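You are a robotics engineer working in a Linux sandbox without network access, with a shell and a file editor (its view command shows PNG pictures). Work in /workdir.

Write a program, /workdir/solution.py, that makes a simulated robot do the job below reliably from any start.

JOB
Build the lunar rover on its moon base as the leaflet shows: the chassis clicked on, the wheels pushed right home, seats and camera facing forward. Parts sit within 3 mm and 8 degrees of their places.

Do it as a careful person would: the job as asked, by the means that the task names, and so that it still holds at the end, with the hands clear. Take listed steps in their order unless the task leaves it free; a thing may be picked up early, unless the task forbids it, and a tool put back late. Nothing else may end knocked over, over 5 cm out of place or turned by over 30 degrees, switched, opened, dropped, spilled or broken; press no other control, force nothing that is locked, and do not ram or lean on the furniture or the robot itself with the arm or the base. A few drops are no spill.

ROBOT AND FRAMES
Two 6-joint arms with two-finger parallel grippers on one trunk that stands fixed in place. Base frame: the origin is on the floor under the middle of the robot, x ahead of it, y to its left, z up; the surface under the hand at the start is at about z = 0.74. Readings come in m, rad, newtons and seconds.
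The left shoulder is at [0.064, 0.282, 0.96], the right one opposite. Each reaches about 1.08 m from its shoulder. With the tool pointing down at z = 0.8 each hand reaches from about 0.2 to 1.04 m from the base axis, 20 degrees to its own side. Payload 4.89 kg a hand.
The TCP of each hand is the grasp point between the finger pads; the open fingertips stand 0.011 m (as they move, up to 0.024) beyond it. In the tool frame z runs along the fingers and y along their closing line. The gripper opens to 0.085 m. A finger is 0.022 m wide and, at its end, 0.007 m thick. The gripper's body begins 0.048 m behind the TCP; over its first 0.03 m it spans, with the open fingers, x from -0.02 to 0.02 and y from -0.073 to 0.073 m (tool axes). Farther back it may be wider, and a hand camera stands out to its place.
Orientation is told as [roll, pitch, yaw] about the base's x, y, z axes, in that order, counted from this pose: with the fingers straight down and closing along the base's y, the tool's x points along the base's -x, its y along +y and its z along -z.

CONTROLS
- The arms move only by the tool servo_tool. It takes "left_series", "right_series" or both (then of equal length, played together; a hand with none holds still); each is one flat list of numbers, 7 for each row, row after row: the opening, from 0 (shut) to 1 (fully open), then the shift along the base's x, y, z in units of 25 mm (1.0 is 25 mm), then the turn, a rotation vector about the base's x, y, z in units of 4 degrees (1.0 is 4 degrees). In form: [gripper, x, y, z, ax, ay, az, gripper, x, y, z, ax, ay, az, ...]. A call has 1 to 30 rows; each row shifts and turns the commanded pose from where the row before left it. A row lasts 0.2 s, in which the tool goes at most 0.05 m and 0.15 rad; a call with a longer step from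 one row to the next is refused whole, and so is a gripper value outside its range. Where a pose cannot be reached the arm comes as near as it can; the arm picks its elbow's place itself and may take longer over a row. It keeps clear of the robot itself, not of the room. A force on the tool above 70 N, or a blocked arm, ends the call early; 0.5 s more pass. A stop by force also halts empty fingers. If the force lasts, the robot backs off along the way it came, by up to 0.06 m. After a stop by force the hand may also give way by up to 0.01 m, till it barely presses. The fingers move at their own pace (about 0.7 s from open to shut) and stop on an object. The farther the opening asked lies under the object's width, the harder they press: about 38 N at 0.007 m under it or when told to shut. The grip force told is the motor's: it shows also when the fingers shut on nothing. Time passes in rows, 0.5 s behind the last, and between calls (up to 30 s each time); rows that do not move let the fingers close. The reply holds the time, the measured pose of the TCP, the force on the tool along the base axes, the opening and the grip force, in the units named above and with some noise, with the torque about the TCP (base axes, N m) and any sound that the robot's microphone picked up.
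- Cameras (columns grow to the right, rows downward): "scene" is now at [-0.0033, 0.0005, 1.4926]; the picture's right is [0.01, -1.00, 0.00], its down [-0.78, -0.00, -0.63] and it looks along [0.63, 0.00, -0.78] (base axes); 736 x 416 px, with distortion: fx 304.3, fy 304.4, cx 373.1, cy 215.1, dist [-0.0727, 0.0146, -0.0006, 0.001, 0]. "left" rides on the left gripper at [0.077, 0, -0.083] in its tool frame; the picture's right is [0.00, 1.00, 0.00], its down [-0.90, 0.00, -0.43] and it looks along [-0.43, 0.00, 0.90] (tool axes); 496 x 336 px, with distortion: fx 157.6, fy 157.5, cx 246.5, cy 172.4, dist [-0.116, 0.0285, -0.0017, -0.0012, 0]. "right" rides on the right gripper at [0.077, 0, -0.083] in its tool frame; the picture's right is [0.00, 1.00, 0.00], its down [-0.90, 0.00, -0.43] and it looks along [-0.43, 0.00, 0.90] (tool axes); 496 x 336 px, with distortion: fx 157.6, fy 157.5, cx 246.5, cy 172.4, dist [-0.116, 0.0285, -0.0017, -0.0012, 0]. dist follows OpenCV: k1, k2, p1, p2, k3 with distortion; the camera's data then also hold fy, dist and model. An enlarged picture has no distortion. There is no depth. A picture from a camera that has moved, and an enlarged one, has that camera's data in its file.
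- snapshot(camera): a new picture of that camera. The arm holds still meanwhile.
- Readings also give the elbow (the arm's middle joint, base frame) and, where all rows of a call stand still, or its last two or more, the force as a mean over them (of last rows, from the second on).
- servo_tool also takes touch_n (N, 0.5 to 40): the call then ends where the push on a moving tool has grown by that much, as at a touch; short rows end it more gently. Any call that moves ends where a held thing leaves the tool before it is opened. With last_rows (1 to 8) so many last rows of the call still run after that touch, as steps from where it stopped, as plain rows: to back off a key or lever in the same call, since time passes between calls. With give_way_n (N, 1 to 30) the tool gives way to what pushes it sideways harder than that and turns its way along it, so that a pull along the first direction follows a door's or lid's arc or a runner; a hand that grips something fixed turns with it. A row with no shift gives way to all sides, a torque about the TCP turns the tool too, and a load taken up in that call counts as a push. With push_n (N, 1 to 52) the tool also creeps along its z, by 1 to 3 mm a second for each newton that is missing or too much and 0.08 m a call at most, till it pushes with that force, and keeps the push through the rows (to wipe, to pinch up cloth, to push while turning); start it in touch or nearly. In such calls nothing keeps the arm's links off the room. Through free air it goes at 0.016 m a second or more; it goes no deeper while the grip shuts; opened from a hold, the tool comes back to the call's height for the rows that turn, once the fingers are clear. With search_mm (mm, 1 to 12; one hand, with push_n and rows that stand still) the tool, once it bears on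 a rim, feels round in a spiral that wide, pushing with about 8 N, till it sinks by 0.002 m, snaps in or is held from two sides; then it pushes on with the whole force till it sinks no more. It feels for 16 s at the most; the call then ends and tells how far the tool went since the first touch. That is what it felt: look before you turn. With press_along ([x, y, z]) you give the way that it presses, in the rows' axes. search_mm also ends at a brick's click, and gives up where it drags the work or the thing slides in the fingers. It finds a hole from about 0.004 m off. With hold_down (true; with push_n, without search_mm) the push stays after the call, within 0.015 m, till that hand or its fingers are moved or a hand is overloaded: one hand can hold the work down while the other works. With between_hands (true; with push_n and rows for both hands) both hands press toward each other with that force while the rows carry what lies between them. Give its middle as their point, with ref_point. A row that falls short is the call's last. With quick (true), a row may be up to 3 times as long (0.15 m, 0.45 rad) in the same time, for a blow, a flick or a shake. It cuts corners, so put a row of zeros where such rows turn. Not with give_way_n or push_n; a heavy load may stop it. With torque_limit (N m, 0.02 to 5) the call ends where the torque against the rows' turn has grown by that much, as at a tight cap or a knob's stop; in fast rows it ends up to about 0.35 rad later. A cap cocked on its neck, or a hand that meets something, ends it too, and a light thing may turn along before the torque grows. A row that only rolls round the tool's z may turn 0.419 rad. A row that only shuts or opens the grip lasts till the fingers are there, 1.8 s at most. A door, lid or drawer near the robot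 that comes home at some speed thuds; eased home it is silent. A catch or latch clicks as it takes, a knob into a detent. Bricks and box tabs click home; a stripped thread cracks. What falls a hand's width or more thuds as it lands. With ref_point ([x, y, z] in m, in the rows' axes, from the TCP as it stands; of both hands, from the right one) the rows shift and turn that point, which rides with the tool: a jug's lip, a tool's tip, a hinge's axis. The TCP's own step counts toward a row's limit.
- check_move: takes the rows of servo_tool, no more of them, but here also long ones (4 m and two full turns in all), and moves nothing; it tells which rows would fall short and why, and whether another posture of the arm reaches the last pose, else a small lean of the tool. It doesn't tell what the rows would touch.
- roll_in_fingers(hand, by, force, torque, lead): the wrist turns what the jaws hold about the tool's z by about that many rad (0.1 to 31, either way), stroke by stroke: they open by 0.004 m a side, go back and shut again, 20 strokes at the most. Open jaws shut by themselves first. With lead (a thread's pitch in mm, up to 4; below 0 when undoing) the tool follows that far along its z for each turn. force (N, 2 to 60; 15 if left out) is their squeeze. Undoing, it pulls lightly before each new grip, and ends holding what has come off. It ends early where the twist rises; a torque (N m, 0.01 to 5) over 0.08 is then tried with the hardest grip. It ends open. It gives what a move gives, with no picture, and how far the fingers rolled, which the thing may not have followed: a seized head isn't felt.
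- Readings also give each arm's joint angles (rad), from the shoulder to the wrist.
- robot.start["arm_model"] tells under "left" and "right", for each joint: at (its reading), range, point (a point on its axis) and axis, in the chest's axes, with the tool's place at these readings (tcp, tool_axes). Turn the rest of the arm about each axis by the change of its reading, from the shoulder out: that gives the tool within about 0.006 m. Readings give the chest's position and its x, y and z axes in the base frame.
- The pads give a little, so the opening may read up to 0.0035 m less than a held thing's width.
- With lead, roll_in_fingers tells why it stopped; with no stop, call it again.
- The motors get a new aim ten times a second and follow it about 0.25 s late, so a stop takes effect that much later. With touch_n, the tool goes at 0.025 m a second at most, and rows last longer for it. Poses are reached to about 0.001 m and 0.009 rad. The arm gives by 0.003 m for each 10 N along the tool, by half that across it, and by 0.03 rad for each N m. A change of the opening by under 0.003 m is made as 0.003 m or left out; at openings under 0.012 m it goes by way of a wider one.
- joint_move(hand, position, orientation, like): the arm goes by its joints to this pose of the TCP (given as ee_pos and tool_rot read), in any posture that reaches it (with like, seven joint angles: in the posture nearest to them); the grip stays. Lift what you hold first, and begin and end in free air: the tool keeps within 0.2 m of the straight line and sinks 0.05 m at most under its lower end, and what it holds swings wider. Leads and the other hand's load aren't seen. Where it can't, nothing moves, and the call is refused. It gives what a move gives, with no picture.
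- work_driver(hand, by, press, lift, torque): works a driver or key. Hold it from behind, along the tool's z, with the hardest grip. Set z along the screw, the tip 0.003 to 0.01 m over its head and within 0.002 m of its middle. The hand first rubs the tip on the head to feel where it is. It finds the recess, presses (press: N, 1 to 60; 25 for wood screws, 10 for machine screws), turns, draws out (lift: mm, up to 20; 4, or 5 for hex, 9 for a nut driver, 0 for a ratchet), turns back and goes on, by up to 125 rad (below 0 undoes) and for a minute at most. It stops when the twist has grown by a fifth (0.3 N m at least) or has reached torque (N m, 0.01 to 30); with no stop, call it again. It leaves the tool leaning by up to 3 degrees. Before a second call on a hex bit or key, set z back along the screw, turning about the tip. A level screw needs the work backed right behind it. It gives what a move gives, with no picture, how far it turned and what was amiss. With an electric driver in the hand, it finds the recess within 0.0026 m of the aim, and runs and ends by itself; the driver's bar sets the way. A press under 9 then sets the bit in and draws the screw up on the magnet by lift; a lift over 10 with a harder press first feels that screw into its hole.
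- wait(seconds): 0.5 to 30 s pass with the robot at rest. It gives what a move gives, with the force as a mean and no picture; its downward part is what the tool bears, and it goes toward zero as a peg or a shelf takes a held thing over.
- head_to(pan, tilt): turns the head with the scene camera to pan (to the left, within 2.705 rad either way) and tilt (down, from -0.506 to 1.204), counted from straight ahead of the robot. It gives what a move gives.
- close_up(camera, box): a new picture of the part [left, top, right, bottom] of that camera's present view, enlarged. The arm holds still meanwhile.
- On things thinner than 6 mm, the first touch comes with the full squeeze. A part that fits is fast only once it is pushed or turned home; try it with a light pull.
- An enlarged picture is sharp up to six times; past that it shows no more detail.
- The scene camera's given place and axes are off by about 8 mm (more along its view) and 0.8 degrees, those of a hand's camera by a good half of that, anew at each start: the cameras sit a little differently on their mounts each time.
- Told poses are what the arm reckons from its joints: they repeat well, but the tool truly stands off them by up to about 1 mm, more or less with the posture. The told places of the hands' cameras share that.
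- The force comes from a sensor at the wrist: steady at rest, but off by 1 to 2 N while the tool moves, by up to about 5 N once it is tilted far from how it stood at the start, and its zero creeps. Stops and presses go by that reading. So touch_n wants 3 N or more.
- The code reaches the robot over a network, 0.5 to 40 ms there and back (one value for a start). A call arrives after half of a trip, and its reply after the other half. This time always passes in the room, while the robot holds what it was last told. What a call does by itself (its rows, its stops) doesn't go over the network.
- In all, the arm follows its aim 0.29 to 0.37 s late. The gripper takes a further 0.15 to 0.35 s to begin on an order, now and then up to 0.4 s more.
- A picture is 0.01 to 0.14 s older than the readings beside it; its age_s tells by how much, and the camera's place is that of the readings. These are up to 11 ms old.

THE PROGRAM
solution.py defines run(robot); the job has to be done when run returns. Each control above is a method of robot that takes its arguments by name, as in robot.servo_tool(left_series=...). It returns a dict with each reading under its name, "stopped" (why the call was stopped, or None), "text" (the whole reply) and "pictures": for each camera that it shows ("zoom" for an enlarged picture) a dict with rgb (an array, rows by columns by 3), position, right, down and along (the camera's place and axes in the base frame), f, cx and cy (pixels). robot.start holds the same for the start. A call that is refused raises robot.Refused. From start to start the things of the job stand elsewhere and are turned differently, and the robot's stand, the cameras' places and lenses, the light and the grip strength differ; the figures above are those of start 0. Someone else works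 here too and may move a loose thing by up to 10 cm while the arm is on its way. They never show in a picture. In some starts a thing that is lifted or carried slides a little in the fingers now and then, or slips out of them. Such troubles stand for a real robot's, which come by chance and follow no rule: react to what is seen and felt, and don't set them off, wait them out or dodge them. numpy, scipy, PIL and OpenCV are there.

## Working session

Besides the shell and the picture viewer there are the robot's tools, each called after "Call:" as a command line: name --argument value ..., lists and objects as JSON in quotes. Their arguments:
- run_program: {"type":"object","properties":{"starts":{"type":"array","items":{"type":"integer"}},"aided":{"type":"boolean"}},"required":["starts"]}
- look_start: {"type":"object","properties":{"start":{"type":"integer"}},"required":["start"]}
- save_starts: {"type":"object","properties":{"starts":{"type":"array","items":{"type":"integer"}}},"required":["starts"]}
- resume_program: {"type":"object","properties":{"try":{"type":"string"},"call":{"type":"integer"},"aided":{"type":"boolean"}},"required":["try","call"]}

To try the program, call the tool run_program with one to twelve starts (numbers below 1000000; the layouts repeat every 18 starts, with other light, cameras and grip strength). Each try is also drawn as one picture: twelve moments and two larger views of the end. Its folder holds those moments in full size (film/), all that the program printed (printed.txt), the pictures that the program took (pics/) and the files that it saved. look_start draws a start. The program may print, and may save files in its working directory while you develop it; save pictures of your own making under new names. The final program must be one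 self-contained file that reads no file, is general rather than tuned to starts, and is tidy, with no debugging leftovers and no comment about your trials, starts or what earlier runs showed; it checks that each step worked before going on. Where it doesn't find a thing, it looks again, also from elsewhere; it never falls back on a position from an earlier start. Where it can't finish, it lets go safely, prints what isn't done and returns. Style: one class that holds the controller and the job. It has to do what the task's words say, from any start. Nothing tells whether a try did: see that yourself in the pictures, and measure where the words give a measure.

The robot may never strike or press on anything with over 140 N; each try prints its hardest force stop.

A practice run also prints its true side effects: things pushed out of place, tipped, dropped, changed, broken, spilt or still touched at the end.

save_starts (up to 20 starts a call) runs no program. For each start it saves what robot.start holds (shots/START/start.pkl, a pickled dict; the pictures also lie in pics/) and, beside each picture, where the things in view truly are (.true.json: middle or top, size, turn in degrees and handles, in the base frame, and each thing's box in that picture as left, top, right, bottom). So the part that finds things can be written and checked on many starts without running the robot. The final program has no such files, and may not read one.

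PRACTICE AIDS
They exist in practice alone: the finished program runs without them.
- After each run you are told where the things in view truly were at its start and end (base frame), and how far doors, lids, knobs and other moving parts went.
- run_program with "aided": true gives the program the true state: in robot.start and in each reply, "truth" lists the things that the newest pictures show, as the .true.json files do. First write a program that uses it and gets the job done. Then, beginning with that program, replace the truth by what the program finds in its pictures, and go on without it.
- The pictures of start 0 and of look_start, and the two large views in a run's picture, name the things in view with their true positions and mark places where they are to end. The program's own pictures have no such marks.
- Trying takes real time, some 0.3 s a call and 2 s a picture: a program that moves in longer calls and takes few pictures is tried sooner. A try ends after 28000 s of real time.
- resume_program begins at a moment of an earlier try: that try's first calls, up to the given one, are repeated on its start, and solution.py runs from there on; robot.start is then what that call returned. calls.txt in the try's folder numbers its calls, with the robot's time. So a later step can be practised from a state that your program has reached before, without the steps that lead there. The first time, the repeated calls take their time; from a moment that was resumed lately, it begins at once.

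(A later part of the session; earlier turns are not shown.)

```bash
cd /workdir/dev; cat find.py models.py see.py
```

```text
from core import *
from scipy import sparse

# For each paint: stretches of tint (log red/green, log blue/green), each with its range of brightness.
PAINTS = dict(
    mat=[((-0.17, 0.15), (-0.28, 0.23), (50, 200)), ((-0.22, 0.18), (-0.5, 0.4), (1, 60))],
    wood=[((0.08, -0.27), (0.29, -0.47), (20, 260))],
    navy=[((-0.3, 0.4), (-0.65, 0.6), (10, 170)), ((-0.06, 0.26), (-0.3, 0.7), (25, 200))],
    black=[((-0.1, 0.08), (0.1, -0.12), (1, 85))],
    grey=[((-0.07, 0.05), (0.07, -0.11), (35, 240))],
    white=[((-0.05, 0.03), (0.07, -0.11), (65, 260))],
    gold=[((0.05, -0.6), (0.45, -1.8), (15, 260))],
    orange=[((0.45, -0.25), (0.9, -0.6), (20, 260)), ((0.7, -0.2), (0.95, -1.1), (20, 150))],
    red=[((0.5, -0.05), (1.2, -0.25), (20, 260))],
)


def paint_maps(image):
    """For each paint, how well (0 to 1) each pixel speaks for a thing of that paint; under "", for any thing."""
    image = cv2.GaussianBlur(image, (0, 0), 0.7)
    light, logs = image.mean(2) + 1, np.log(image + 3)
    u, v, spread = logs[..., 0] - logs[..., 1], logs[..., 2] - logs[..., 1], 0.055 + 1.5 / light
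    lit_mat = (np.hypot(u + 0.23, v - 0.19) < 0.14) & (light > 70)
    if lit_mat.mean() > 0.04:
        u, v = u - np.median(u[lit_mat]) - 0.23, v - np.median(v[lit_mat]) + 0.19
    like = {}
    for paint, stretches in PAINTS.items():
        for (u0, v0), (u1, v1), (dim, bright) in stretches:
            du, dv = u1 - u0, v1 - v0
            t = np.clip(((u - u0) * du + (v - v0) * dv) / (du * du + dv * dv), 0, 1)
            off = ((u - u0 - t * du) ** 2 + (v - v0 - t * dv) ** 2) / spread ** 2
            off += (np.log(np.clip(light, dim, bright) / light) / 0.2) ** 2
            like[paint] = np.maximum(like.get(paint, 0), np.exp(-off / 2))
    ground = np.maximum(like["mat"], like["wood"])
    thing = np.max([like[p] for p in like if p not in ("mat", "wood")], 0) + 0.03
    maps = {p: (0.7 * like[p] + 0.3 * thing) / (ground + thing) for p in like}
    return maps | {"": thing / (ground + thing), "mat": like["mat"] / (ground + thing)}


def cues(seen):
    """A level's maps, stacked: edges in eight directions, then the paints."""
    if not seen.stack:
        directions = np.arange(8) * np.pi / 8
        edges = [edge_strength(seen.tensor, np.array([np.cos(t), np.sin(t)], np.float32))[1] for t in directions]
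        paints = paint_maps(seen.image)
        seen.stack.append(np.array([cv2.GaussianBlur(e, (0, 0), 0.9) for e in edges] + [paints[p] for p in CHANNELS]))
    return seen.stack[0]


CHANNELS = ["", *PAINTS]


def hit_plane(view, uv, height):
    """Where the rays through these pixels meet the level plane(s)."""
    ray = np.concatenate([(uv - view.centre) / view.f, np.ones_like(uv[..., :1])], -1) @ view.camera[:3, :3].T
    eye = view.camera[:3, 3]
    return eye + ray * ((height - eye[2]) / np.minimum(ray[..., 2], -1e-3))[..., None]


def skin_samples(model, poses, view):
    """The surface samples' pixels, the channels of their paints, and their weights (0: unseen)."""
    eye = carry(inv(poses), view.camera[None, :3, 3])
    facing = np.sum(unit(eye - model.skin) * model.skin_normal, -1)
    weight = np.where(facing > 0.2, facing, 0) * ~shaded(model.hulls, model.skin + model.skin_normal * 0.3 * MM, eye, 0)
    channel = 8 + np.array([CHANNELS.index(p) for p in model.skin_paint])
    points = carry(poses, model.skin)
    return points, np.broadcast_to(channel, weight.shape), weight * (model.skin_paint != "")


def search(model, turns, view, point, radius, floor, keep):
    """The poses that suit the view best, among those of these turns that rest on the floor near the point."""
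    seen = level(view, point, model.grain)
    rough = model.rough
    height = floor - ((rough.points - model.middle) @ turns[:, 2].T).min(0)
    centre = project(seen, point)[0]

    def standing(uv):
        return pose(turns, hit_plane(seen, uv, height) - turns @ model.middle)

    poses = standing(centre)
    points, weight = outline(rough, carry(inv(poses), seen.camera[None, :3, 3])[:, 0])
    uv, _, normal = edge_pixels(rough, poses, carry(poses, points), seen)
    channel = np.round(np.arctan2(normal[..., 1], normal[..., 0]) * 8 / np.pi).astype(int) % 8
    skin, skin_channel, skin_weight = skin_samples(rough, poses, seen)
    uv = np.round(np.concatenate([uv, project(seen, skin)[0]], 1)).astype(int)
    channel = np.c_[channel, skin_channel]
    weight = np.concatenate([share * w / (w.sum(1, keepdims=True) + 1)
                             for share, w in ((0.65, weight), (0.35, skin_weight))], 1)
    reach = int(radius * seen.f / project(seen, point)[1][2]) + 1
    stack = cues(seen)
    rows = np.nonzero(weight)[0]
    uv, channel, weight = uv[weight > 0], channel[weight > 0], weight[weight > 0]
    low, high = uv.min(0) - reach, uv.max(0) + reach + 1
    xs, ys = (np.clip(np.arange(low[k], high[k]), 0, stack.shape[2 - k] - 1) for k in (0, 1))
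    patches = np.lib.stride_tricks.sliding_window_view(stack[:, ys[:, None], xs], (2 * reach + 1,) * 2, (1, 2))
    cells, columns = np.unique(np.ravel_multi_index((channel, *(uv - low - reach).T[::-1]), patches.shape[:3]),
                               return_inverse=True)
    table = sparse.csr_matrix((weight.astype(np.float32), (rows, columns)), (len(turns), len(cells)))
    scores = table @ patches[np.unravel_index(cells, patches.shape[:3])].reshape(len(cells), -1)
    offsets = np.stack(np.unravel_index(scores.argmax(1), patches.shape[3:])[::-1], -1) - reach
    best = np.argsort(-scores.max(1))[:keep]
    return standing(centre + offsets)[best]


def merit(model, poses, views, grain):
    """How well (0 to 1) each pose suits the views: its edges and paints are there, and its faces are plain."""
    poses = np.reshape(poses, (-1, 4, 4))
    sums = np.zeros((4, len(poses)))
    for view in views:
        seen = level(view, carry(poses, model.middle[None]).mean((0, 1)), model.grain)
        points, channel, weight = skin_samples(model, poses, seen)
        uv = project(seen, points)[0]
        weight = weight * in_picture(seen, uv) * unscreened(seen, points)
        x, y = np.moveaxis(np.round(uv).astype(int) * (weight > 0)[..., None], -1, 0)
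        plain = weight * model.plain
        sums += np.sum([weight * cues(seen)[channel, y, x], weight, plain * cues(seen)[:8, y, x].max(0), plain], 2)
    painted, cluttered = sums[::2] / (sums[1::2] + 1)
    return 0.7 * support(model, poses, views, grain) + 0.3 * painted - 0.25 * (cluttered - 0.2)


def disc(radius):
    return cv2.getStructuringElement(cv2.MORPH_ELLIPSE, (2 * int(radius) + 1,) * 2)


def table_edge(view, mat):
    """How far the table reaches before the mat's middle; the mat's y points away from the robot."""
    depths = np.arange(0.17, 0.34, 0.002)
    grid = np.array([[(x, -depth, -0.008) for x in np.linspace(-0.4, 0.4, 40)] for depth in depths])
    light = np.log(sample(view.rgb, project(view, carry(mat, grid))[0]).mean(2) + 20)
    drop = np.median(light[:-3] - light[3:], 1)
    return depths[np.argmax(drop > 0.6 * drop.max()) + 2]


def spots(model, view, floor, region):
    """The points within the region that show a patch of about the model's size and paint, the likeliest first."""
    middle = hit_plane(view, np.array(view.rgb.shape[1::-1]) / 2, floor)
    seen = level(view, middle, 2 * min(model.grain, 2 * MM))
    things, own = cues(seen)[[8, 8 + CHANNELS.index(model.solids[0].paint)]]
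    size = model.size * seen.f / project(seen, middle)[1][2]
    taken = cv2.morphologyEx(np.uint8(cv2.GaussianBlur(things, (0, 0), 2) > 0.4), cv2.MORPH_OPEN, disc(2 * size))
    for other, at in view.screens:
        for solid in other.solids:
            cv2.fillConvexPoly(taken, cv2.convexHull(project(seen, carry(at, corners(solid)))[0].astype(np.int32)), 1)
    table = cv2.fillConvexPoly(np.zeros_like(taken), cv2.convexHull(project(seen, region)[0].astype(np.int32)), 1)
    free = table > cv2.dilate(taken, disc(2))
    response = cv2.GaussianBlur(own * free, (0, 0), 0.5 * size) - 0.3 * cv2.GaussianBlur(things * free, (0, 0), 1.5 * size)
    peaks = np.argwhere((response == cv2.dilate(response, disc(0.7 * size))) & (response > 0.03))
    peaks = peaks[np.argsort(-response[tuple(peaks.T)])]
    return hit_plane(seen, peaks[:, ::-1], floor + model.middle[2])


def postures(ups, yaw_step, yaw_range=360):
    """The turns that point each of these directions of a model upward, at every yaw."""
    ups = unit(np.array(ups, float) + [0, 1e-6, 0])
    tips = turn(unit(np.cross(ups, EZ)) * np.radians(angle(ups, EZ))[:, None])
    yaws = turn(np.outer(np.radians(np.arange(0, yaw_range, yaw_step)), EZ))
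    return (yaws @ tips[:, None]).reshape(-1, 3, 3)
from find import *

# ---------------------------------------------------------------- the kit (mm; +x is the rover's rear)

SOCKET = frame(3.3, 6.3, 0, -EZ)
PEGS = [(-86, 0), (-55, 0), (-26, 0), (9, -14.5), (9, 14.5), (52, 0)]
AXLES = (-60.7, 64.8)

MODELS = dict(
    mat=thing([box(400, 160, (-8, 0), "mat")], gap=12),
    leaflet=thing([box(210, (0, 282), (-1, 0), "white")], gap=10),
    base=thing(
        [box(125, 85, (19.5, 20), "grey"), box(125, 85, (0, 19.5), sharp=False)]
        + [solid for x, r in ((-30, 4.2), (30, 6.2)) for solid in (
            drum(2, (x, 0), (20, 40), 9, "black"), drum(2, (x, 0), (40, 47), r, "grey"),
            drum(2, (x, 0), (47, 48), (r, r - 1), "grey"))], gap=4),
    chassis=thing(
        [box(100, 28, (0, 12), "grey", 0.3), drum(2, (88, 0), (12, 23.5), 3.8, "black")]
        + [box((x - 3, x + 3), (y - 6, y + 6), (12, 19.5), "black") for x, y in PEGS]
        + [drum(1, (x, 6), (-y, y), r, sharp=False) for x in AXLES for y, r in ((34, 5.5), (52.5, 3))], gap=3),
    wheel=thing(
        [drum(2, (0, 0), (-7, 7), 24, "black"), drum(2, (0, 0), (-8.9, -7), (22, 24), "black"),
         drum(2, (0, 0), (7, 8.9), (24, 22), "black"), drum(2, (0, 0), (-8.95, 8.95), 17.5, sharp=False),
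         drum(2, (0, 0), (-9, 9), 7.9, "red", sharp=False)],
        [line for side in SIDES for r in (17.5, 7.9) for line in circle(9 * side, r)], gap=2.5),
    seat=thing(
        [box(12, 12.5, (0, 12), "navy", 0.3), box((7, 12), 12.5, (12, 39), "navy", 1)],
        SOCKET + [((7, -10, z + e), (7, 10, z + e), -EX) for z in (19, 26, 33) for e in (-1.4, 1.4)]),
    console=thing([box(7, 15, (0, 30), "black", 0.3), box((7, 14.7), 10, (25.3, 29.3), "red", 1)], SOCKET),
    chest=thing(
        [box(13, 18, (0, 20), "orange", 0.3)],
        SOCKET + [line for y in (-13.5, -10.5, 10.5, 13.5) for line in (
            ((-13, y, 20), (13, y, 20), EZ), ((13, y, 0), (13, y, 20), EX), ((-13, y, 0), (-13, y, 20), -EX))]),
    camera=thing(
        [box(7, 10, (0, 22.5), "white", 0.3), box((-14, 10), 10.2, (22.5, 38), "white", 1.5),
         drum(0, (0, 30.3), (-23, -14), 6, "black")], SOCKET),
    battery=thing([box(16, 19, (0, 22), "gold", 0.3), box(3, 6, (22, 29.5), "black")], SOCKET),
    roof=thing(
        [box(13, 23, (0, 11), "navy"), box(20, 28, (11, 13.7), "navy", sharp=False), box(20, 28, (13.7, 14.2), "navy")],
        SOCKET + frame(18.4, 26.3, 14.2, EZ),
        fine_lines=[line for i in range(-2, 2) for j in range(-3, 3)
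                    for line in cell(9.5 * i + 4.75, 8.9 * j + 4.45, 4.15, 3.85, 14.2)]),
    mast=thing(
        [drum(2, (0, 0), (0, 14), 10, "grey"), drum(2, (0, 0), (14, 18), (10, 6), "grey"),
         drum(2, (0, 0), (18, 62), 6, "grey"), drum(2, (0, 0), (62, 71.5), 3.5, "grey")], circle(0, 4.3)),
    dish=thing(
        [drum(2, (0, 0), (0, 12), 8, "white"), drum(2, (0, 0), (12, 17.5), (8, 24), "white"),
         drum(2, (0, 0), (17.5, 25.3), 24, "white"), drum(2, (0, 0), (25.3, 30.5), (2.3, 1.9), "red")], circle(0, 4)),
)

AROUND = np.c_[np.cos(np.arange(8) * np.pi / 4), np.sin(np.arange(8) * np.pi / 4), np.zeros(8)]
FACES = np.r_[np.eye(3), -np.eye(3)]


def leanings(ups):
    """These axis directions, and each of them leant over in eight ways, as on the mat's edge."""
    return [up + 0.38 * np.roll(way, np.abs(up).argmax() + 1) for up in ups for way in [0 * EZ, *AROUND]]


def meridian(last):
    return [(np.sin(t), 0, np.cos(t)) for t in np.radians(np.arange(0, last + 1, 10))]


TURNS = dict(
    chassis=postures(leanings([EZ])[:1], 5), wheel=postures(meridian(90), 10), mast=postures(meridian(130), 12),
    dish=postures(meridian(180), 15), **{k: postures(leanings(FACES), 15) for k in ("seat", "console", "camera")},
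    **{k: postures(leanings(FACES[[0, 1, 2, 5]]), 15) for k in ("chest", "battery", "roof")})

LEAFLET_TURNS = postures([EZ], 3)[75:106] @ turn(np.radians(70) * EX)

# The patches by which each part may be pinched: the closing axis, and the box between the pads.
GRIPS = dict(
    chassis=[(1, box(14, 28, (0, 12)))],
    wheel=[(1, box(1, 24, 7))],
    seat=[(axis, box(12, 12.5, (0, 12))) for axis in (0, 1)],
    console=[(1, box(7, 15, (0, 30))), (0, box((-7, 14.7), 9, (25.5, 29)))],
    chest=[(axis, box(13, 18, (0, 20))) for axis in (0, 1)],
    camera=[(1, box((-12, 9), 10.2, (18, 38))), (0, box((-23, 10), 4, (26, 34)))],
    battery=[(axis, box(16, 19, (0, 22))) for axis in (0, 1)],
    roof=[(axis, patch) for axis in (0, 1) for patch in (box(20, 28, (11, 14.2)), box(13, 23, (0, 10)))],
    mast=[(1, box(1, 6, (28, 58)))],
    dish=[(1, box(1, 24, (17.5, 25.3)))],
)

# The turns that leave each part the same.
SAME = {kind: pose(postures([EZ], step)) for kind, step in dict(
    base=360, chassis=360, seat=360, console=360, camera=360, chest=180, battery=180, roof=180,
    wheel=15, mast=15, dish=15).items()}
SAME["wheel"] = np.r_[SAME["wheel"], SAME["wheel"] @ pose(turn(np.pi * EY))]


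def place(name, kind, at, way=-EZ, depth=7.5, rot=np.eye(3), on=None):
    """Where a part belongs (given from the chassis' foot, kept from the base's), its way on, and how deep it goes."""
    return Record(name=name, kind=kind, home=pose(rot, np.add(at, (0, 0, 40)) * MM), way=way, depth=depth * MM, on=on)


STEPS = [
    place("chassis", "chassis", (0, 0, 0), depth=8),
    *[place(f"{end} {hand} wheel", "wheel", (x, 43 * side, 6), -side * EY, 18.5, turn(np.pi / 2 * EX))
      for end, x in zip(("front", "rear"), AXLES) for hand, side in zip(("left", "right"), SIDES)],
    *[place(f"{hand} seat", "seat", (9, 14.5 * side, 12)) for hand, side in zip(("left", "right"), SIDES)],
    place("console", "console", (-26, 0, 12)),
    place("chest", "chest", (-55, 0, 12)),
    place("camera", "camera", (-86, 0, 12)),
    place("battery", "battery", (52, 0, 12)),
    place("roof", "roof", (52, 0, 34), on="battery"),
    place("mast", "mast", (88, 0, 12), depth=11.5),
    place("dish", "dish", (88, 0, 74), depth=9.5, on="mast"),
]
from plan import *

# ---------------------------------------------------------------- finding the kit's things

LEVEL = np.array([1, 1, 0, 0, 0, 1.0])


def centre(thing):
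    return carry(thing.at, thing.model.middle[None])[0]


def apart(kind, poses, other):
    """How far (m) and by how many degrees the poses of a part differ from another, its symmetry apart."""
    tipped, turned = (angle(poses[..., :3, k], other[:3, k]) for k in (2, 0))
    if kind == "wheel":
        tipped = np.minimum(tipped, 180 - tipped)
    turned = {1: turned, 2: np.minimum(turned, 180 - turned)}.get(len(SAME[kind]), 0)
    return np.linalg.norm(poses[..., :3, 3] - other[:3, 3], axis=-1), np.maximum(tipped, turned)


def distinct(kind, poses, scores, count):
    """The best poses and their scores, without those that nearly repeat a better one."""
    kept = []
    for k in np.argsort(-scores):
        way, turned = apart(kind, poses[kept], poses[k])
        if len(kept) < count and ((way > 2 * MM) | (turned > 10)).all():
            kept.append(k)
    return poses[kept], scores[kept]


def unrest(room, model, poses):
    """A penalty for poses that are sunk into the ground or, off the base, float over it."""
    points = carry(poses, model.rough.points)
    sunk = (ground(room, points, -3 * MM) - points[..., 2]).max(1)
    afloat = (points[..., 2] - ground(room, points, 3 * MM)).min(1) * ~over(room.slabs[-1], points).any(1)
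    return 0.03 * np.clip(np.maximum(sunk, afloat) / MM - 1.5, 0, 4)


def locate(room, kind, views, point, radius, floors, guesses=()):
    """A part's best pose near the point: at, its merit, and its lead over the best that is turned otherwise."""
    model, lone = MODELS[kind], len(views) == 1
    free = np.array([1, 1, 0.1, 0.5, 0.5, 1]) if lone else np.ones(6)
    poses = np.concatenate([search(model, TURNS[kind], view, point, radius, floor, 24 if lone else 40 // len(floors))
                            for view in views for floor in floors] + [np.reshape(guesses, (-1, 4, 4))])
    poses = fit(model.rough, poses, views, [model.grain] if lone else [1.6 * model.grain, model.grain], free)
    poses, _ = distinct(kind, poses, merit(model, poses, views, 0.7 * model.grain), 5 if lone else 10)
    poses = fit(model, poses, views, [0.7 * model.grain, 0.5 * MM][:len(views)], free)
    scores = merit(model, poses, views, 0.5 * MM) - unrest(room, model, poses) * (0.3 if lone else 1)
    poses, scores = distinct(kind, poses, scores + 0.03 * (poses[:, 2, 2] > 0.9) * lone, 10)
    rivals = scores[apart(kind, poses, poses[0])[1] > 30]
    return Record(kind=kind, model=model, at=poses[0], merit=scores[0], lead=scores[0] - rivals.max(initial=0))


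def find_flat(kind, turns, view, points, radius, floor, free=LEVEL):
    """The best pose of the mat, the base or the leaflet near one of the points, and its merit."""
    model = MODELS[kind]
    poses = np.concatenate([search(model, turns, view, point, radius, floor, 4) for point in points])
    poses = fit(model, poses, [view], [model.grain, model.grain / 3], free)
    scores = merit(model, poses, [view], model.grain / 3)
    return poses[scores.argmax()], scores.max()


def in_fingers(model, held, view, tool):
    """A held part's pose in the tool's frame, from how it sat before and a view; None if the view doesn't show it."""
    back = inv(tool)
    views = [Record(**vars(view) | dict(camera=back @ view.camera, screens=[(m, back @ at) for m, at in view.screens]))]
    pads, grains = shift(0, 0, 0.015), [MM, 0.4 * MM]
    slides = [pads @ pose(turn(tilt * EY), (x * MM, 0, z * MM)) @ inv(pads) @ held
              for x in (0, -5, 5) for z in (0, -5, 5, 10) for tilt in (0, -0.2, 0.2)]
    poses = fit(model, slides, views, grains, np.array([1, 0.02, 1, 0.02, 1, 0.02]))
    scores = support(model, poses, views, 0.4 * MM)
    if scores.max() < 0.35:
        return None
    nudged = fit(model, held, views, grains, np.array([1, 0.3, 1, 0, 0, 0]))[0]
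    sight = unit(carry(held, model.middle[None])[0] - views[0].camera[:3, 3])
    nudge = (nudged - held)[:3, 3]
    nudge -= (nudge @ sight) * sight
    if np.linalg.norm(nudge) < 1.3 * MM and support(model, nudged, views, 0.4 * MM)[0] > scores.max() - 0.06:
        return shift(nudge) @ held
    return poses[scores.argmax()]


def shows(view, point):
    return (np.abs(project(view, point)[0] / view.rgb.shape[1::-1] - 0.5) < 0.48).all(-1)


def assembly(things, focus):
    """One model of the things as they stand, in the robot's frame."""
    whole = {key: np.concatenate([getattr(t.model, key) @ t.at[:3, :3].T for t in things])
             for key in ("tangent", "face_a", "face_b")}
    whole |= {key: np.concatenate([getattr(t.model, key) for t in things]) for key in ("rounding", "limb")}
    hulls, owner = [], []
    for t in things:
        owner += list(np.where(t.model.owner < 0, -1, t.model.owner + len(hulls)))
        hulls += [(n @ t.at[:3, :3].T, d + n @ t.at[:3, :3].T @ t.at[:3, 3]) for n, d in t.model.hulls]
    return Record(**whole, point=np.concatenate([carry(t.at, t.model.point) for t in things]), hulls=hulls,
                  owner=np.array(owner), middle=focus, size=0.05)


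def zoom_box(lens, direction, half_angle):
    """The box of a camera's plain picture round a direction (camera's frame), this high to either side."""
    size = np.array(lens["rgb"].shape[1::-1])
    x = direction[:2] / direction[2]
    middle = (lens["cx"], lens["cy"]) + lens["f"] * x * (1 + lens["dist"][0] * (x @ x) + lens["dist"][1] * (x @ x) ** 2)
    half = size / size[1] * np.clip(lens["f"] * half_angle, size[1] / 12, size[1] / 2.2)
    middle = np.clip(middle, half, size - half)
    return [round(c) for c in (*(middle - half), *(middle + half))]
```

```bash
cd /workdir/dev; cat plan.py
```

```text
from models import *

# ---------------------------------------------------------------- the hand and the arm

OPEN = 0.085
DOWN = np.diag([-1.0, 1.0, -1.0])
PICK_SPARE, RELEASE_SPARE, SQUEEZE = 8 * MM, 4 * MM, 3 * MM


def fingertip(width):
    """How far beyond the TCP the fingers end at this opening."""
    return np.sqrt(0.0567 ** 2 - (width / 2 - 0.0055) ** 2) - 0.032


def fingers(width, spare=0.0):
    """Boxes (tool frame) round the fingers as they open from width by spare, and round their way back."""
    tip, inner, outer = fingertip(width) / MM, width / 2 / MM, (width + spare) / 2 / MM
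    return [box(half, (side * inner, side * (outer + thick)), (-140, tip - back))
            for side in SIDES for half, thick, back in ((11, 7.5, 0), (11, 14, 7), (17, 34, 36))
            ] + [box(20, 58 + 0.36 * outer, (-140, -45))]


def gripper(width, spare=0.0):
    return fingers(width, spare) + [box((-52, 99), 16, (-140, -76)), box(40, 40, (-200, -88))]


def wrist(side, points, alongs):
    """For tools at these points and along these ways: the wrist's joints, and where the tool's x points at no roll."""
    shoulder, centre = np.array([0.06, 0.42 * side, 0.96]), points - 0.242 * alongs
    x, y, _ = np.moveaxis(centre - shoulder, -1, 0)
    bearing = np.arctan2(y, x) + side * np.arcsin(0.127 / np.maximum(np.hypot(x, y), 0.13))
    left = np.stack([-np.sin(bearing), np.cos(bearing), 0 * bearing], -1)
    back = unit(np.cross(left, alongs))
    joints = np.stack([centre, centre + 0.1 * back, centre + 0.1 * back + 0.127 * side * left], -2)
    return Record(joints=joints, back=back, stretch=np.linalg.norm(joints[..., 2, :] - shoulder, axis=-1))


def roll(side, tools):
    """The angle of the wrist's last joint for these poses of the tool."""
    back = wrist(side, tools[..., :3, 3], tools[..., :3, 2]).back
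    return np.arctan2(-np.sum(back * tools[..., :3, 1], -1), np.sum(back * tools[..., :3, 0], -1))


def route(side, stations, stride=0.035, swing=0.11):
    """The tool's poses, one to a row, through these stations, so that the wrist never has to roll past its end."""
    poses = []
    for start, end in zip(stations, stations[1:]):
        rolls = roll(side, np.array([start, end]))
        for count in itertools.count(1):
            t = np.linspace(0, 1, count + 1)[:, None]
            points, z = (1 - t) * start[:3, 3] + t * end[:3, 3], unit((1 - t) * start[:3, 2] + t * end[:3, 2])
            back, rolled = wrist(side, points, z).back, (1 - t) * rolls[0] + t * rolls[1]
            x = np.cos(rolled) * back + np.sin(rolled) * np.cross(z, back)
            leg = pose(np.stack([x, np.cross(z, x), z], -1), points)
            shifts, turns = differences(leg[:-1], leg[1:])
            if np.linalg.norm(shifts[0]) <= stride and np.linalg.norm(turns, axis=1).max() <= swing:
                break
        poses += list(leg[1:])
    return np.array(poses)


def differences(start, end):
    """The shifts and rotation vectors that lead from the start poses to the end poses."""
    turns = end[..., :3, :3] @ np.swapaxes(start[..., :3, :3], -1, -2)
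    return end[..., :3, 3] - start[..., :3, 3], Rotation.from_matrix(turns).as_rotvec()


def rows(poses, opening):
    """The rows of servo_tool that lead from the first pose through the others."""
    shifts, turns = differences(poses[:-1], poses[1:])
    return np.c_[np.full(len(shifts), np.clip(opening / OPEN, 0, 1)), shifts / 0.025, np.degrees(turns) / 4].ravel().tolist()


# ---------------------------------------------------------------- clearances and grasps

def over(slab, points, margin=0.0):
    """Which points lie over the mat or the base."""
    local = (points - slab.at[:3, 3]) @ slab.at[:3, :2]
    return (np.abs(local) < slab.model.solids[0].span[:2, 1] + margin).all(-1)


def ground(room, points, margin=0.0):
    """The height of the table, the mat or the base under these points."""
    height = np.full(np.shape(points)[:-1], TABLE)
    for slab in room.slabs:
        height = np.where(over(slab, points, margin), slab.at[2, 3] + slab.model.solids[0].span[2, 1], height)
    return height


def gaps(solids, tools, points):
    """For each pose of the tool, how far its boxes stay from the points."""
    local = np.ascontiguousarray(np.swapaxes(carry(inv(tools), points), 1, 2), np.float32)
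    least = np.full(len(tools), 0.1)
    for solid in solids:
        centre, half = np.float32([solid.span.mean(1), np.diff(solid.span)[:, 0] / 2])[..., None]
        least = np.minimum(least, (np.abs(local - centre) - half).max(1).min(1, initial=0.1))
    return least


def clearance(room, solids, tools):
    """For each pose of the tool, how far its boxes stay from the things and from the ground."""
    tips = carry(tools, np.concatenate([corners(solid) for solid in solids]))
    least = (tips[..., 2] - ground(room, tips, 3 * MM)).min(1)
    for chunk in np.array_split(np.flatnonzero(least > 0), len(tools) // 40 + 1):
        if len(chunk):
            low, high = tips[chunk].min((0, 1)) - 0.03, tips[chunk].max((0, 1)) + 0.03
            near = room.points[((room.points > low) & (room.points < high)).all(1)]
            least[chunk] = np.minimum(least[chunk], gaps(solids, tools[chunk], near))
    return least


def strain(room, side, tools):
    """How awkward each pose of the tool is for the arm: endless where it is out of reach or in the way."""
    arm = wrist(side, tools[..., :3, 3], tools[..., :3, 2])
    tilt, rolled = angle(tools[..., :3, 2], -EZ), np.abs(roll(side, tools))
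    fine = (tilt < 63) & (rolled < 2.85) & (arm.stretch < 0.785) & (arm.stretch > 0.16)
    joints = arm.joints[fine]
    fine[fine] = ((np.minimum(room.tree.query(joints, distance_upper_bound=0.1)[0], joints[..., 2] - TABLE) > 0.08)
                  & (np.abs(joints[..., 1] - room.slabs[0].at[1, 3]) < 0.68)).all(-1)
    cost = (tilt / 35) ** 2 + (tilt / 55) ** 6 + 0.05 * rolled ** 2 + (np.maximum(arm.stretch - 0.6, 0) / 0.15) ** 2
    return np.where(fine, cost, np.inf)


def crowding(gap):
    return np.where(gap > 0.4 * MM, 4 * np.maximum(1 - gap / (4.5 * MM), 0) ** 2, np.inf)


@functools.cache
def grasps(kind):
    """For each grip of a part: its width and axis, the tool's poses in the part's frame, and how poorly each holds."""
    found = []
    for axis, patch in GRIPS[kind]:
        closing, centre, width = np.eye(3)[axis], patch.span.mean(1), np.ptp(patch.span[axis])
        cells = np.array(list(itertools.product(*(centre[[k]] if k == axis else steps(*patch.span[k], MM)
                                                  for k in range(3)))))
        tools, depths = [], []
        for bearing, y, aside, depth in itertools.product(
                range(0, 360, 15), (closing, -closing), (-6, -3, 0, 3, 6), (-6, -4, -2, 0, 2, 4, 7, 10)):
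            z = turn(np.radians(bearing) * closing) @ EZ
            x = np.cross(y, z)
            tools.append(pose(np.c_[x, y, z], centre + aside * MM * x + (depth * MM - fingertip(width)) * z))
            depths.append(depth - abs(aside) / 2)
        tools = np.array(tools)
        x, _, z = np.moveaxis(carry(inv(tools), cells), -1, 0)
        covered = np.clip(np.minimum(11 * MM - np.abs(x), fingertip(width) - z) / (4 * MM), 0, 1).sum(1)
        hold = np.minimum(covered / min(covered.max(), 220), 1)
        cost = 5 * (1 - hold) ** 2 + 0.04 * (10 - np.array(depths)) + 0.5 * len(found)
        good = (hold > 0.25) & (gaps(fingers(width + 2 * MM), tools, MODELS[kind].points) > 0.5 * MM)
        found.append(Record(width=width, axis=axis, tools=tools[good], cost=cost[good]))
    return found


def equals(kind, at):
    """The poses that show a part just as this one does; for a round one, among them one with a level y."""
    level_way = np.cross(EZ, at[:3, 2])
    if len(SAME[kind]) > 2 and np.linalg.norm(level_way) > 0.05:
        y = unit(level_way)
        at = pose(np.c_[np.cross(y, at[:3, 2]), y, at[:3, 2]], at[:3, 3])
    return at @ SAME[kind]


def transfers(room, kind, at, goals, run_up):
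    """The ways to take a part and to bring it over the run-up to one of the goal poses, the best first."""
    found = []
    for grip in grasps(kind):
        ends = [poses[None] @ grip.tools[:, None] for poses in (equals(kind, at), goals)]
        costs = [np.array([strain(room, side, tools) for side in SIDES]) for tools in ends]
        for k, spare, offsets in ((0, PICK_SPARE, [0 * EZ]), (1, RELEASE_SPARE, [0 * EZ, run_up / 2, run_up])):
            possible = np.isfinite(costs[k] + costs[1 - k].min(2, keepdims=True)).any(0)
            gap = np.min([clearance(room, gripper(grip.width, spare), shift(offset) @ ends[k][possible])
                          for offset in offsets], 0)
            costs[k][:, possible] += crowding(gap)
        total = grip.cost + costs[0].min(2) + costs[1].min(2) - 2 * at[1, 3] * np.array(SIDES)[:, None]
        for hand, row in enumerate(total):
            for g in np.argsort(row)[:min(3, np.isfinite(row).sum())]:
                start, end = (cost[hand, g].argmin() for cost in costs)
                found.append(Record(cost=row[g], side=SIDES[hand], width=grip.width, axis=grip.axis, goal=goals[end],
                                    pick=ends[0][g, start], held=inv(grip.tools[g])))
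    return sorted(found, key=lambda way: way.cost)


def surroundings(things):
    """What a moving hand has to keep clear of; the mat comes first."""
    points = np.concatenate([carry(t.at, t.model.points) for t in things if t.kind != "mat"])
    return Record(slabs=[t for t in things if t.kind in ("mat", "base")], points=points, tree=KDTree(points))


def free_spot(room, near):
    """A roomy point of the mat, not far from this one."""
    mat = room.slabs[0]
    grid = carry(mat.at, np.array([(x, y, 0) for x in steps(-0.36, 0.36, 0.02) for y in steps(-0.12, 0.12, 0.02)]))
    space = KDTree(room.points[:, :2]).query(grid[:, :2])[0]
    return grid[np.argmax(np.minimum(space, 0.07) - 0.05 * np.linalg.norm(grid - near, axis=1))]


def resting(model, turns, spot):
    """The poses, turned in these ways, in which a thing stands on a point."""
    return pose(turns, spot - turns @ model.middle * [1, 1, 0] - np.outer((model.points @ turns[:, 2].T).min(0), EZ))


def layings(room, kind, at):
    """The ways to put a part down in the open: upright if it can be done, else on a side, lying crosswise."""
    model, spot = MODELS[kind], free_spot(room, at[:3, 3])
    sides = [(0.72, 0, 0.69)] if kind == "dish" else [EY, -EY, -EX, EX]
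    for up in [EZ] + sides * int(angle(at[:3, 2], EZ) > 35):
        turns = postures([up], 15)
        turns = turns[np.abs(turns[:, 0, 2]) < 0.3]
        if ways := transfers(room, kind, at, resting(model, turns, spot), 0.01 * EZ):
            return ways
    return []


def passage(room, side, solids, start, goal):
    """The lowest way through free air from one pose of the tool to another."""
    best = None
    for rise, nearer in [(rise, 0) for rise in (0, 0.02, 0.045, 0.075, 0.11)] + [(0.05, 0.12), (0.15, 0.12), (0.25, 0)]:
        height = max(start[2, 3], goal[2, 3]) + rise
        first, last = (shift(0, 0, height - end[2, 3]) @ end for end in (start, goal))
        across = route(side, [first, last])
        middle = shift(-nearer, 0, 0) @ across[len(across) // 2]
        tools = np.r_[[first], route(side, [first, middle, last], stride=0.015)]
        joints = wrist(side, tools[:, :3, 3], tools[:, :3, 2]).joints
        gap = min(clearance(room, solids, tools).min(), room.tree.query(joints)[0].min() - 0.065)
        if best is None or gap > best[0] + MM:
            best = gap, [first, middle, last, goal]
        if gap > 0.014:
            break
    return best[1]


def viewpoint(room, hand, point, bearing, dip, distance):
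    """A pose of the tool from which its camera sees the point about along this bearing and dip (degrees)."""
    options = np.array(list(itertools.product(range(-60, 61, 15), (0, 10, 20, 30), (0, 0.03, 0.06, 0.1))))
    yaw, pitch = np.radians(bearing + options[:, 0]), np.radians(np.minimum(dip + options[:, 1], 88))
    sight = np.c_[np.cos(yaw) * np.cos(pitch), np.sin(yaw) * np.cos(pitch), -np.sin(pitch)]
    rots = turn(np.outer(yaw, EZ)) @ turn(np.outer(pitch - np.radians(76.5), EY)) @ DOWN
    tools = pose(rots, point - sight * (distance + options[:, 2:]) - rots @ hand.eye[:3, 3])
    cost = np.abs(options) @ [1 / 15, 1 / 10, 1 / 0.03] + 0.2 * strain(room, hand.side, tools)
    cost[clearance(room, gripper(hand.opening), tools) < 0.02] = np.inf
    return tools[cost.argmin()] if np.isfinite(cost.min()) else None
```

```bash
cd /workdir/dev; sed -n 298,352p job.py
```

```text
    def searches(self, kind):
        """Looks for a part in ever more thorough ways, pausing after each."""
        yield
        for _ in range(3):
            self.survey()
            yield
        for part in self.loose():
            if not part.views:
                self.examine(part)
        self.survey()
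        yield
        last = [part.last for part in self.missing(kind) if part.last is not None]
        tiles = carry(self.mat.at, np.array([(x, y, 0) for x in (0, -0.35, 0.35) for y in (-0.1, 0.1)]))
        for point, bearing in [*itertools.product([*last, centre(self.base)], (-80, 80)), *zip(tiles, [0] * 6)]:
            self.spot(self.look(self.hand_near(point), np.r_[point[:2], TABLE], bearing, 70, 0.3, 0.14))
            yield

    def find(self, step):
        """The loose part, examined, that is to go on in this step."""
        for _ in self.searches(step.kind):
            home = (self.base.at @ step.home)[:3, 3]
            for part in sorted(self.loose(), key=lambda part: np.linalg.norm(centre(part) - home)):
                if part.kind == step.kind and (part.views or self.examine(part)):
                    return part
        raise Impasse(f"the {step.kind} can't be found")

    def sight_rover(self, views, point):
        """Corrects the rover's place by these views."""
        model = assembly(self.built() or [self.base], point)
        change = fit(model, np.eye(4), views, [2 * MM, MM, 0.4 * MM], LEVEL)[0]
        if support(model, change, views, 0.5 * MM)[0] < 0.35:
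            raise Setback("the rover isn't where it was")
        self.move_rover(change)

    def sight_load(self, hand):
        """Finds in one view how the part sits in the fingers now, and where the rover stands from it."""
        model, tool = hand.load.model, self.tool(hand)
        point = carry(tool @ hand.held, model.middle[None])[0] - 0.012 * EZ
        view = self.snap(hand, point, max(0.05, 2.4 * model.size))
        held = in_fingers(model, hand.held, self.screen([view], [])[0], tool)
        if held is None:
            raise Setback(f"the {hand.load.kind} sits wrongly in the fingers")
        hand.held = held
        view.screens.append((model, tool @ held))
        self.sight_rover([view], point)

    def in_place(self, part, views):
        """Whether the views show a part of the rover at its home."""
        self.screen(views, self.things(but=part))
        at = fit(part.model, part.at, views, [MM, 0.5 * MM], LEVEL if len(views) == 1 else np.ones(6))[0]
        way, turned = apart(part.kind, at, part.at)
        return way < 1.8 * MM and turned < 5 and support(part.model, at, views, 0.5 * MM)[0] > 0.4

    def review(self):
        """Looks the rover over, and counts as loose again what isn't in its place."""
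```

Call:
run_program --starts '[0]' --aided true

```text
start 0: the program ran to its end; ended at 1431 s after 810 calls; force stops 0; side effects: none; picture: runs/017_start0/film.png
truly, at the start (base frame, m): moon base middle [0.651, -0.018, 0.772], turned -95.0 degrees; rover wheel middle [0.497, -0.198, 0.772], turned -90.0 degrees; rover wheel middle [0.557, -0.198, 0.772], turned -90.0 degrees; rover wheel middle [0.497, -0.298, 0.772], turned -90.0 degrees; rover wheel middle [0.557, -0.298, 0.772], turned -90.0 degrees; rover seat middle [0.558, 0.384, 0.767], turned 127.0 degrees; rover seat middle [0.497, 0.35, 0.767], turned -95.0 degrees; control console middle [0.57, 0.315, 0.763], turned -88.0 degrees; sample chest middle [0.635, 0.414, 0.755], turned -170.0 degrees; rover camera middle [0.561, 0.223, 0.767], turned -78.0 degrees; battery block middle [0.488, -0.002, 0.763], turned -49.0 degrees; solar roof middle [0.767, -0.307, 0.755], turned -28.0 degrees; aerial mast middle [0.453, -0.314, 0.784], turned 7.0 degrees; aerial dish middle [0.579, -0.418, 0.755], turned -30.0 degrees; rover chassis middle [0.672, 0.27, 0.76], turned -87.0 degrees; rover leaflet middle [0.915, 0.114, 0.873], turned -92.0 degrees
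truly, at the end (base frame, m): moon base middle [0.663, -0.017, 0.772], turned -99.0 degrees; rover wheel middle [0.498, -0.199, 0.772], turned -90.0 degrees; rover wheel middle [0.63, 0.053, 0.793], turned 81.0 degrees; rover wheel middle [0.498, -0.299, 0.772], turned -90.0 degrees; rover wheel middle [0.558, -0.299, 0.772], turned -90.0 degrees; rover seat middle [0.559, 0.384, 0.767], turned 127.0 degrees; rover seat middle [0.498, 0.35, 0.767], turned -95.0 degrees; control console middle [0.571, 0.315, 0.763], turned -88.0 degrees; sample chest middle [0.636, 0.414, 0.755], turned -169.0 degrees; rover camera middle [0.562, 0.222, 0.767], turned -78.0 degrees; battery block middle [0.489, -0.002, 0.763], turned -49.0 degrees; solar roof middle [0.768, -0.307, 0.755], turned -28.0 degrees; aerial mast middle [0.454, -0.314, 0.784], turned 7.0 degrees; aerial dish middle [0.579, -0.418, 0.755], turned -30.0 degrees; rover chassis middle [0.663, -0.017, 0.8], turned -99.0 degrees
Setback: the front left wheel isn't in its place
Setback: the front left wheel isn't in its place
Setback: the front left wheel isn't in its place
Setback: the front left wheel isn't in its place
Setback: the front left wheel isn't in its place
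Setback: the front left wheel isn't in its place
Setback: the front left wheel isn't in its place
Setback: the front left wheel isn't in its place
Setback: the front left wheel isn't in its place
Setback: the front left wheel isn't in its place
Setback: the front left wheel isn't in its place
Setback: the front left wheel isn't in its place
Setback: the front left wheel isn't in its place
Setback: the front left wheel isn't in its place
Not done: front left wheel, front right wheel, rear left wheel, rear right wheel, left seat, right seat, console, chest, camera, battery, roof, mast, dish
```

```bash
cd /workdir/runs/017_start0; ls; head -90 log.txt | cut -c1-260
```

```text
calls.txt
film
film.png
log.txt
pics
printed.txt
solution.py
views.pkl
   9 # 16  flat mat 0.69 [610.95  -1.3  748.  ]
  10 # 16  flat base 0.78 [649.88 -19.74 748.  ]
  10 # 16  flat leaflet 0.79 [824.77 115.93 740.34]
  19 # 25  flat base 0.56 [653.53 -21.94 748.  ]
  20 # 26 calib left [ 0.72  0.6  -6.58] err [0.4 0.2 0. ]
  32 # 39  flat base 0.66 [646.05 -18.57 748.  ]
  33 # 40 calib right [0.1  1.23 3.72] err [0.1 0.4 0. ]
  33 # 40  flat base 0.91 [653.99 -19.79 743.57]
  33 # 40  flat mat 0.67 [611.18  -0.09 748.  ]
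  33 # 40  flat base 0.88 [651.09 -17.61 748.  ]
  34 # 40  flat leaflet 0.80 [825.88 118.03 740.34]
  61 # 40 spot 27s chassis[673 272] wheel[ 496 -199] wheel[ 556 -199] wheel[ 496 -299] wheel[ 558 -299] seat[558 386] seat[495 351] console[569 316] chest[632 415] camera[559 223] battery[489  -2] roof[ 778 -312] mast[ 459 -319] dish[ 580 -419] mem 883
  61 # 40 STEP chassis
  82 # 47  locate chassis n2 m0.76 lead0.33 T0 [672.3  270.35 760.34] err [0.3 0.4 0.6] 4.4s
  89 # 52  locate console n2 m0.73 lead0.11 T0 [570.36 315.46 764.43] err [0.4 0.3 1.4] 1.8s
  97 # 58  locate chest n2 m0.73 lead0.08 T15 [635.32 414.1  755.98] err [0.3 0.1 1. ] 1.7s
 104 # 65  locate camera n2 m0.76 lead0.20 T1 [560.86 222.73 768.11] err [-0.1 -0.3  1.1] 2.1s
 105 # 65  plan chassis side1 ax1 c1.2 tilt 0/0 0.4s
 113 # 74  took chassis w56.0 f17.8
 117 # 76  held d[-0.2 -0.  -0.1] r[0. 0. 0.] sup 0.70/0.73 free d[-0.3 -0.1 -0.2] r[-0.2 -0.5  0.1] err [0.4 0.2 0.9]
 117 # 76  rover d[ 0.1 -0.2] yaw-0.19 sup 0.92 err [0.2 0.1 0. ]
 120 # 79  held d[ 0.1 -0.3  0. ] r[0. 0. 0.] sup 0.70/0.74 free d[-0.1 -0.4  0. ] r[-0.2 -0.5  0.2] err [ 0.  -0.8  0.7]
 120 # 79  rover d[-0.3 -0.1] yaw-0.05 sup 0.92 err [-0.2  0.1  0. ]
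 123 # 81   contact {'touch_n': 4.5} [0.2 0.1 1.6] F [-0.3 -0.3  1.1]
 125 # 84  rover d[ 0.2 -0.4] yaw-0.10 sup 0.69 err [ 0.1 -0.4  0. ]
 126 # 84  in_place chassis True d[-0.  0.  0.] r0.0 sup 0.69
 136 # 89   contact {'touch_n': 5} [-8.5  0.1 12.5] F [-0.7  0.5  1.9]
 139 # 90    > ['heard: snap']
 139 # 90   contact {'push_n': 30} [-8.6  0.1 10.8] F [ 4.3 -6.6 30.4]
 140 # 92 STEP front left wheel
 147 # 96  locate wheel n2 m0.71 lead0.37 T90 [ 557.1  -198.54  773.13] err [ 0.1 -0.5  1.1] 2.6s
 157 #102  locate wheel n2 m0.70 lead0.30 T90 [ 497.2  -198.42  772.86] err [ 0.2 -0.4  0.9] 2.9s
 161 #102  plan wheel side-1 ax1 c-0.3 tilt 0/0 3.7s
 171 #112  took wheel w47.5 f17.4
 174 #114  held d[-0.3 -0.2 -0.3] r[0. 0. 0.] sup 0.93/0.94 free d[-0.7 -0.2  0.1] r[-0.  -0.3 -0.1] err [ 0.6 -0.6  1.4]
 174 #114  rover d[1.3 0.7] yaw0.05 sup 0.88 err [1.4 0.3 0. ]
 177 #117  held d[0.3 0.1 0.2] r[0. 0. 0.] sup 0.76/0.74 free d[-0.1  0.1  0.6] r[ 0.  -0.3 -0. ] err [ 0.5 -0.5  1.6]
 177 #117  rover d[-0.2  0. ] yaw0.10 sup 0.90 err [1.3 0.4 0. ]
 179 #119   contact {'touch_n': 4.5} [-60.5 -62.5   5.6] F [-0.6 -0.8  0.5]
 188 #120    > ['the right tool went since the first touch: [0.0193, 0.0014, 0.0014]', 'stopped in row 3 (right hand): it sank and bears again, or is held from two sides; the commanded pose is now the measured one']
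 188 #120   contact {'push_n': 8, 'search_mm': 3} [-63.6 -43.4   6.7] F [-1.2 -1.5  0.4]
 190 #124  rover d[0.7 0.2] yaw-0.32 sup 0.58 err [0.6 0.4 0. ]
 190 #124  in_place wheel False d[  96.6 -608.6 -794. ] r90.0 sup 0.58
 190 #124 SETBACK Setback("the front left wheel isn't in its place") sup 0.5840062531172401 ['build']
 201 #139  flat mat 0.69 [611.31  -0.08 748.  ]
 202 #139  flat base 0.73 [651.68 -17.42 748.  ]
 202 #139  flat leaflet 0.80 [825.92 118.03 740.34]
 204 #139 spot 0s wheel[ 497 -198] wheel[615  47] wheel[ 496 -299] wheel[ 558 -299] seat[558 386] seat[495 351] console[570 315] chest[635 414] camera[561 223] battery[489  -2] roof[ 778 -312] mast[ 459 -319] dish[ 580 -419] mem 883
 213 #147  rover d[-0.8  0.1] yaw0.22 sup 0.77 err [-0.1  0.4  0. ]
 213 #147 STEP front left wheel
 224 #152  locate wheel n2 m0.69 lead0.69 T90 [614.62  50.13 794.58] err [0.6 0.1 1.6] 4.2s
 228 #152  plan wheel side1 ax1 c0.0 tilt 0/0 3.4s
 241 #161  took wheel w46.7 f17.1
 243 #163  held d[-0.2 -0.  -0.2] r[0. 0. 0.] sup 0.82/0.86 free d[-0.7 -0.   0.4] r[-0.   1.  -0.1] err [ 0.4 -0.1  2.1]
 243 #163  rover d[ 1.8 -0.1] yaw-0.16 sup 0.81 err [1.5 0.2 0. ]
 246 #166  held d[-0.  -0.3  0.5] r[0.  1.  0.1] sup 0.46/0.64 free d[-0.  -0.3  0.5] r[0.  1.  0.1] err [ 0.6 -0.2  1.1]
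 246 #166  rover d[-0.1  0. ] yaw-0.27 sup 0.80 err [ 1.1 -0.1  0. ]
 250 #170   contact {'touch_n': 4.5} [-60.5 -62.2   5.9] F [ 0.7 -0.7 -0.2]
 260 #171    > ['the left tool went since the first touch: [0.0197, 0.0017, 0.0008]', 'stopped in row 3 (left hand): it sank and bears again, or is held from two sides; the commanded pose is now the measured one']
 260 #171   contact {'push_n': 8, 'search_mm': 3} [-63.9 -42.9   6.6] F [ 0.4 -1.6 -1. ]
 263 #176  rover d[0.8 0.2] yaw-0.22 sup 0.54 err [1.6 0.  0. ]
 263 #176  in_place wheel False d[ 102.2 -609.  -794. ] r90.0 sup 0.54
 263 #176 SETBACK Setback("the front left wheel isn't in its place") sup 0.5395806299705691 ['build']
 273 #190  flat mat 0.69 [611.38  -0.09 748.  ]
 274 #190  flat base 0.73 [652.48 -17.46 748.  ]
 274 #190  flat leaflet 0.80 [825.92 118.02 740.34]
 276 #190 spot 0s wheel[ 497 -198] wheel[617  47] wheel[ 496 -299] wheel[ 558 -299] seat[558 386] seat[495 351] console[570 315] chest[635 414] camera[561 223] battery[489  -2] roof[ 778 -312] mast[ 459 -319] dish[ 580 -419] mem 883
 284 #199  rover d[-1.   0.3] yaw0.38 sup 0.77 err [0.6 0.3 0. ]
 284 #199 STEP front left wheel
 296 #208  locate wheel n2 m0.69 lead0.28 T89 [615.55  50.25 794.84] err [0.6 0.3 1.8] 4.0s
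 299 #208  plan wheel side1 ax1 c0.0 tilt 1/0 3.5s
 310 #217  took wheel w48.0 f17.3
 312 #219  held d[ 0.1 -0.2  0.1] r[0. 0. 0.] sup 0.83/0.88 free d[-0.3 -0.2  0.8] r[ 0.   0.9 -0.3] err [ 0.9 -0.   2.2]
 312 #219  rover d[1.5 1. ] yaw-1.07 sup 0.82 err [0.9 0.2 0. ]
 316 #222  held d[0.1 0.2 0.1] r[0. 0. 0.] sup 0.70/0.74 free d[-0.3  0.2  0.9] r[-0.   1.1 -0.2] err [0.4 0.1 1.7]
 316 #222  rover d[-0.  0.] yaw0.92 sup 0.91 err [2.  1.1 0. ]
 319 #225   contact {'touch_n': 4.5} [-60.7 -62.2   5.6] F [ 0.1 -1.2 -0.1]
 328 #226    > ['the left tool went since the first touch: [0.0195, 0.0006, 0.0013]', 'stopped in row 3 (left hand): it sank and bears again, or is held from two sides; the commanded pose is now the measured one']
 328 #226   contact {'push_n': 8, 'search_mm': 3} [-63.1 -42.9   7. ] F [ 0.3 -1.3 -1.1]
 331 #229  rover d[ 1.  -0.5] yaw-0.47 sup 0.56 err [1.5 0.3 0. ]
 331 #229  in_place wheel False d[ 103.4 -609.8 -794. ] r90.0 sup 0.56
 331 #229 SETBACK Setback("the front left wheel isn't in its place") sup 0.562466959044219 ['build']
 342 #244  flat mat 0.69 [611.43  -0.12 748.  ]
 343 #244  flat base 0.73 [653.24 -17.45 748.  ]
 343 #244  flat leaflet 0.80 [825.92 118.03 740.34]
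 344 #244 spot 0s wheel[ 497 -198] wheel[618  47] wheel[ 496 -299] wheel[ 558 -299] seat[558 386] seat[495 351] console[570 315] chest[635 414] camera[561 223] battery[489  -2] roof[ 778 -312] mast[ 459 -319] dish[ 580 -419] mem 883
 354 #251  rover d[-1.1  0. ] yaw0.34 sup 0.75 err [0.4 0.3 0. ]
 354 #251 STEP front left wheel
 364 #257  locate wheel n2 m0.66 lead0.25 T89 [616.82  50.4  794.97] err [0.8 0.4 2. ] 3.7s
 367 #257  plan wheel side1 ax1 c0.0 tilt 1/0 3.3s
```

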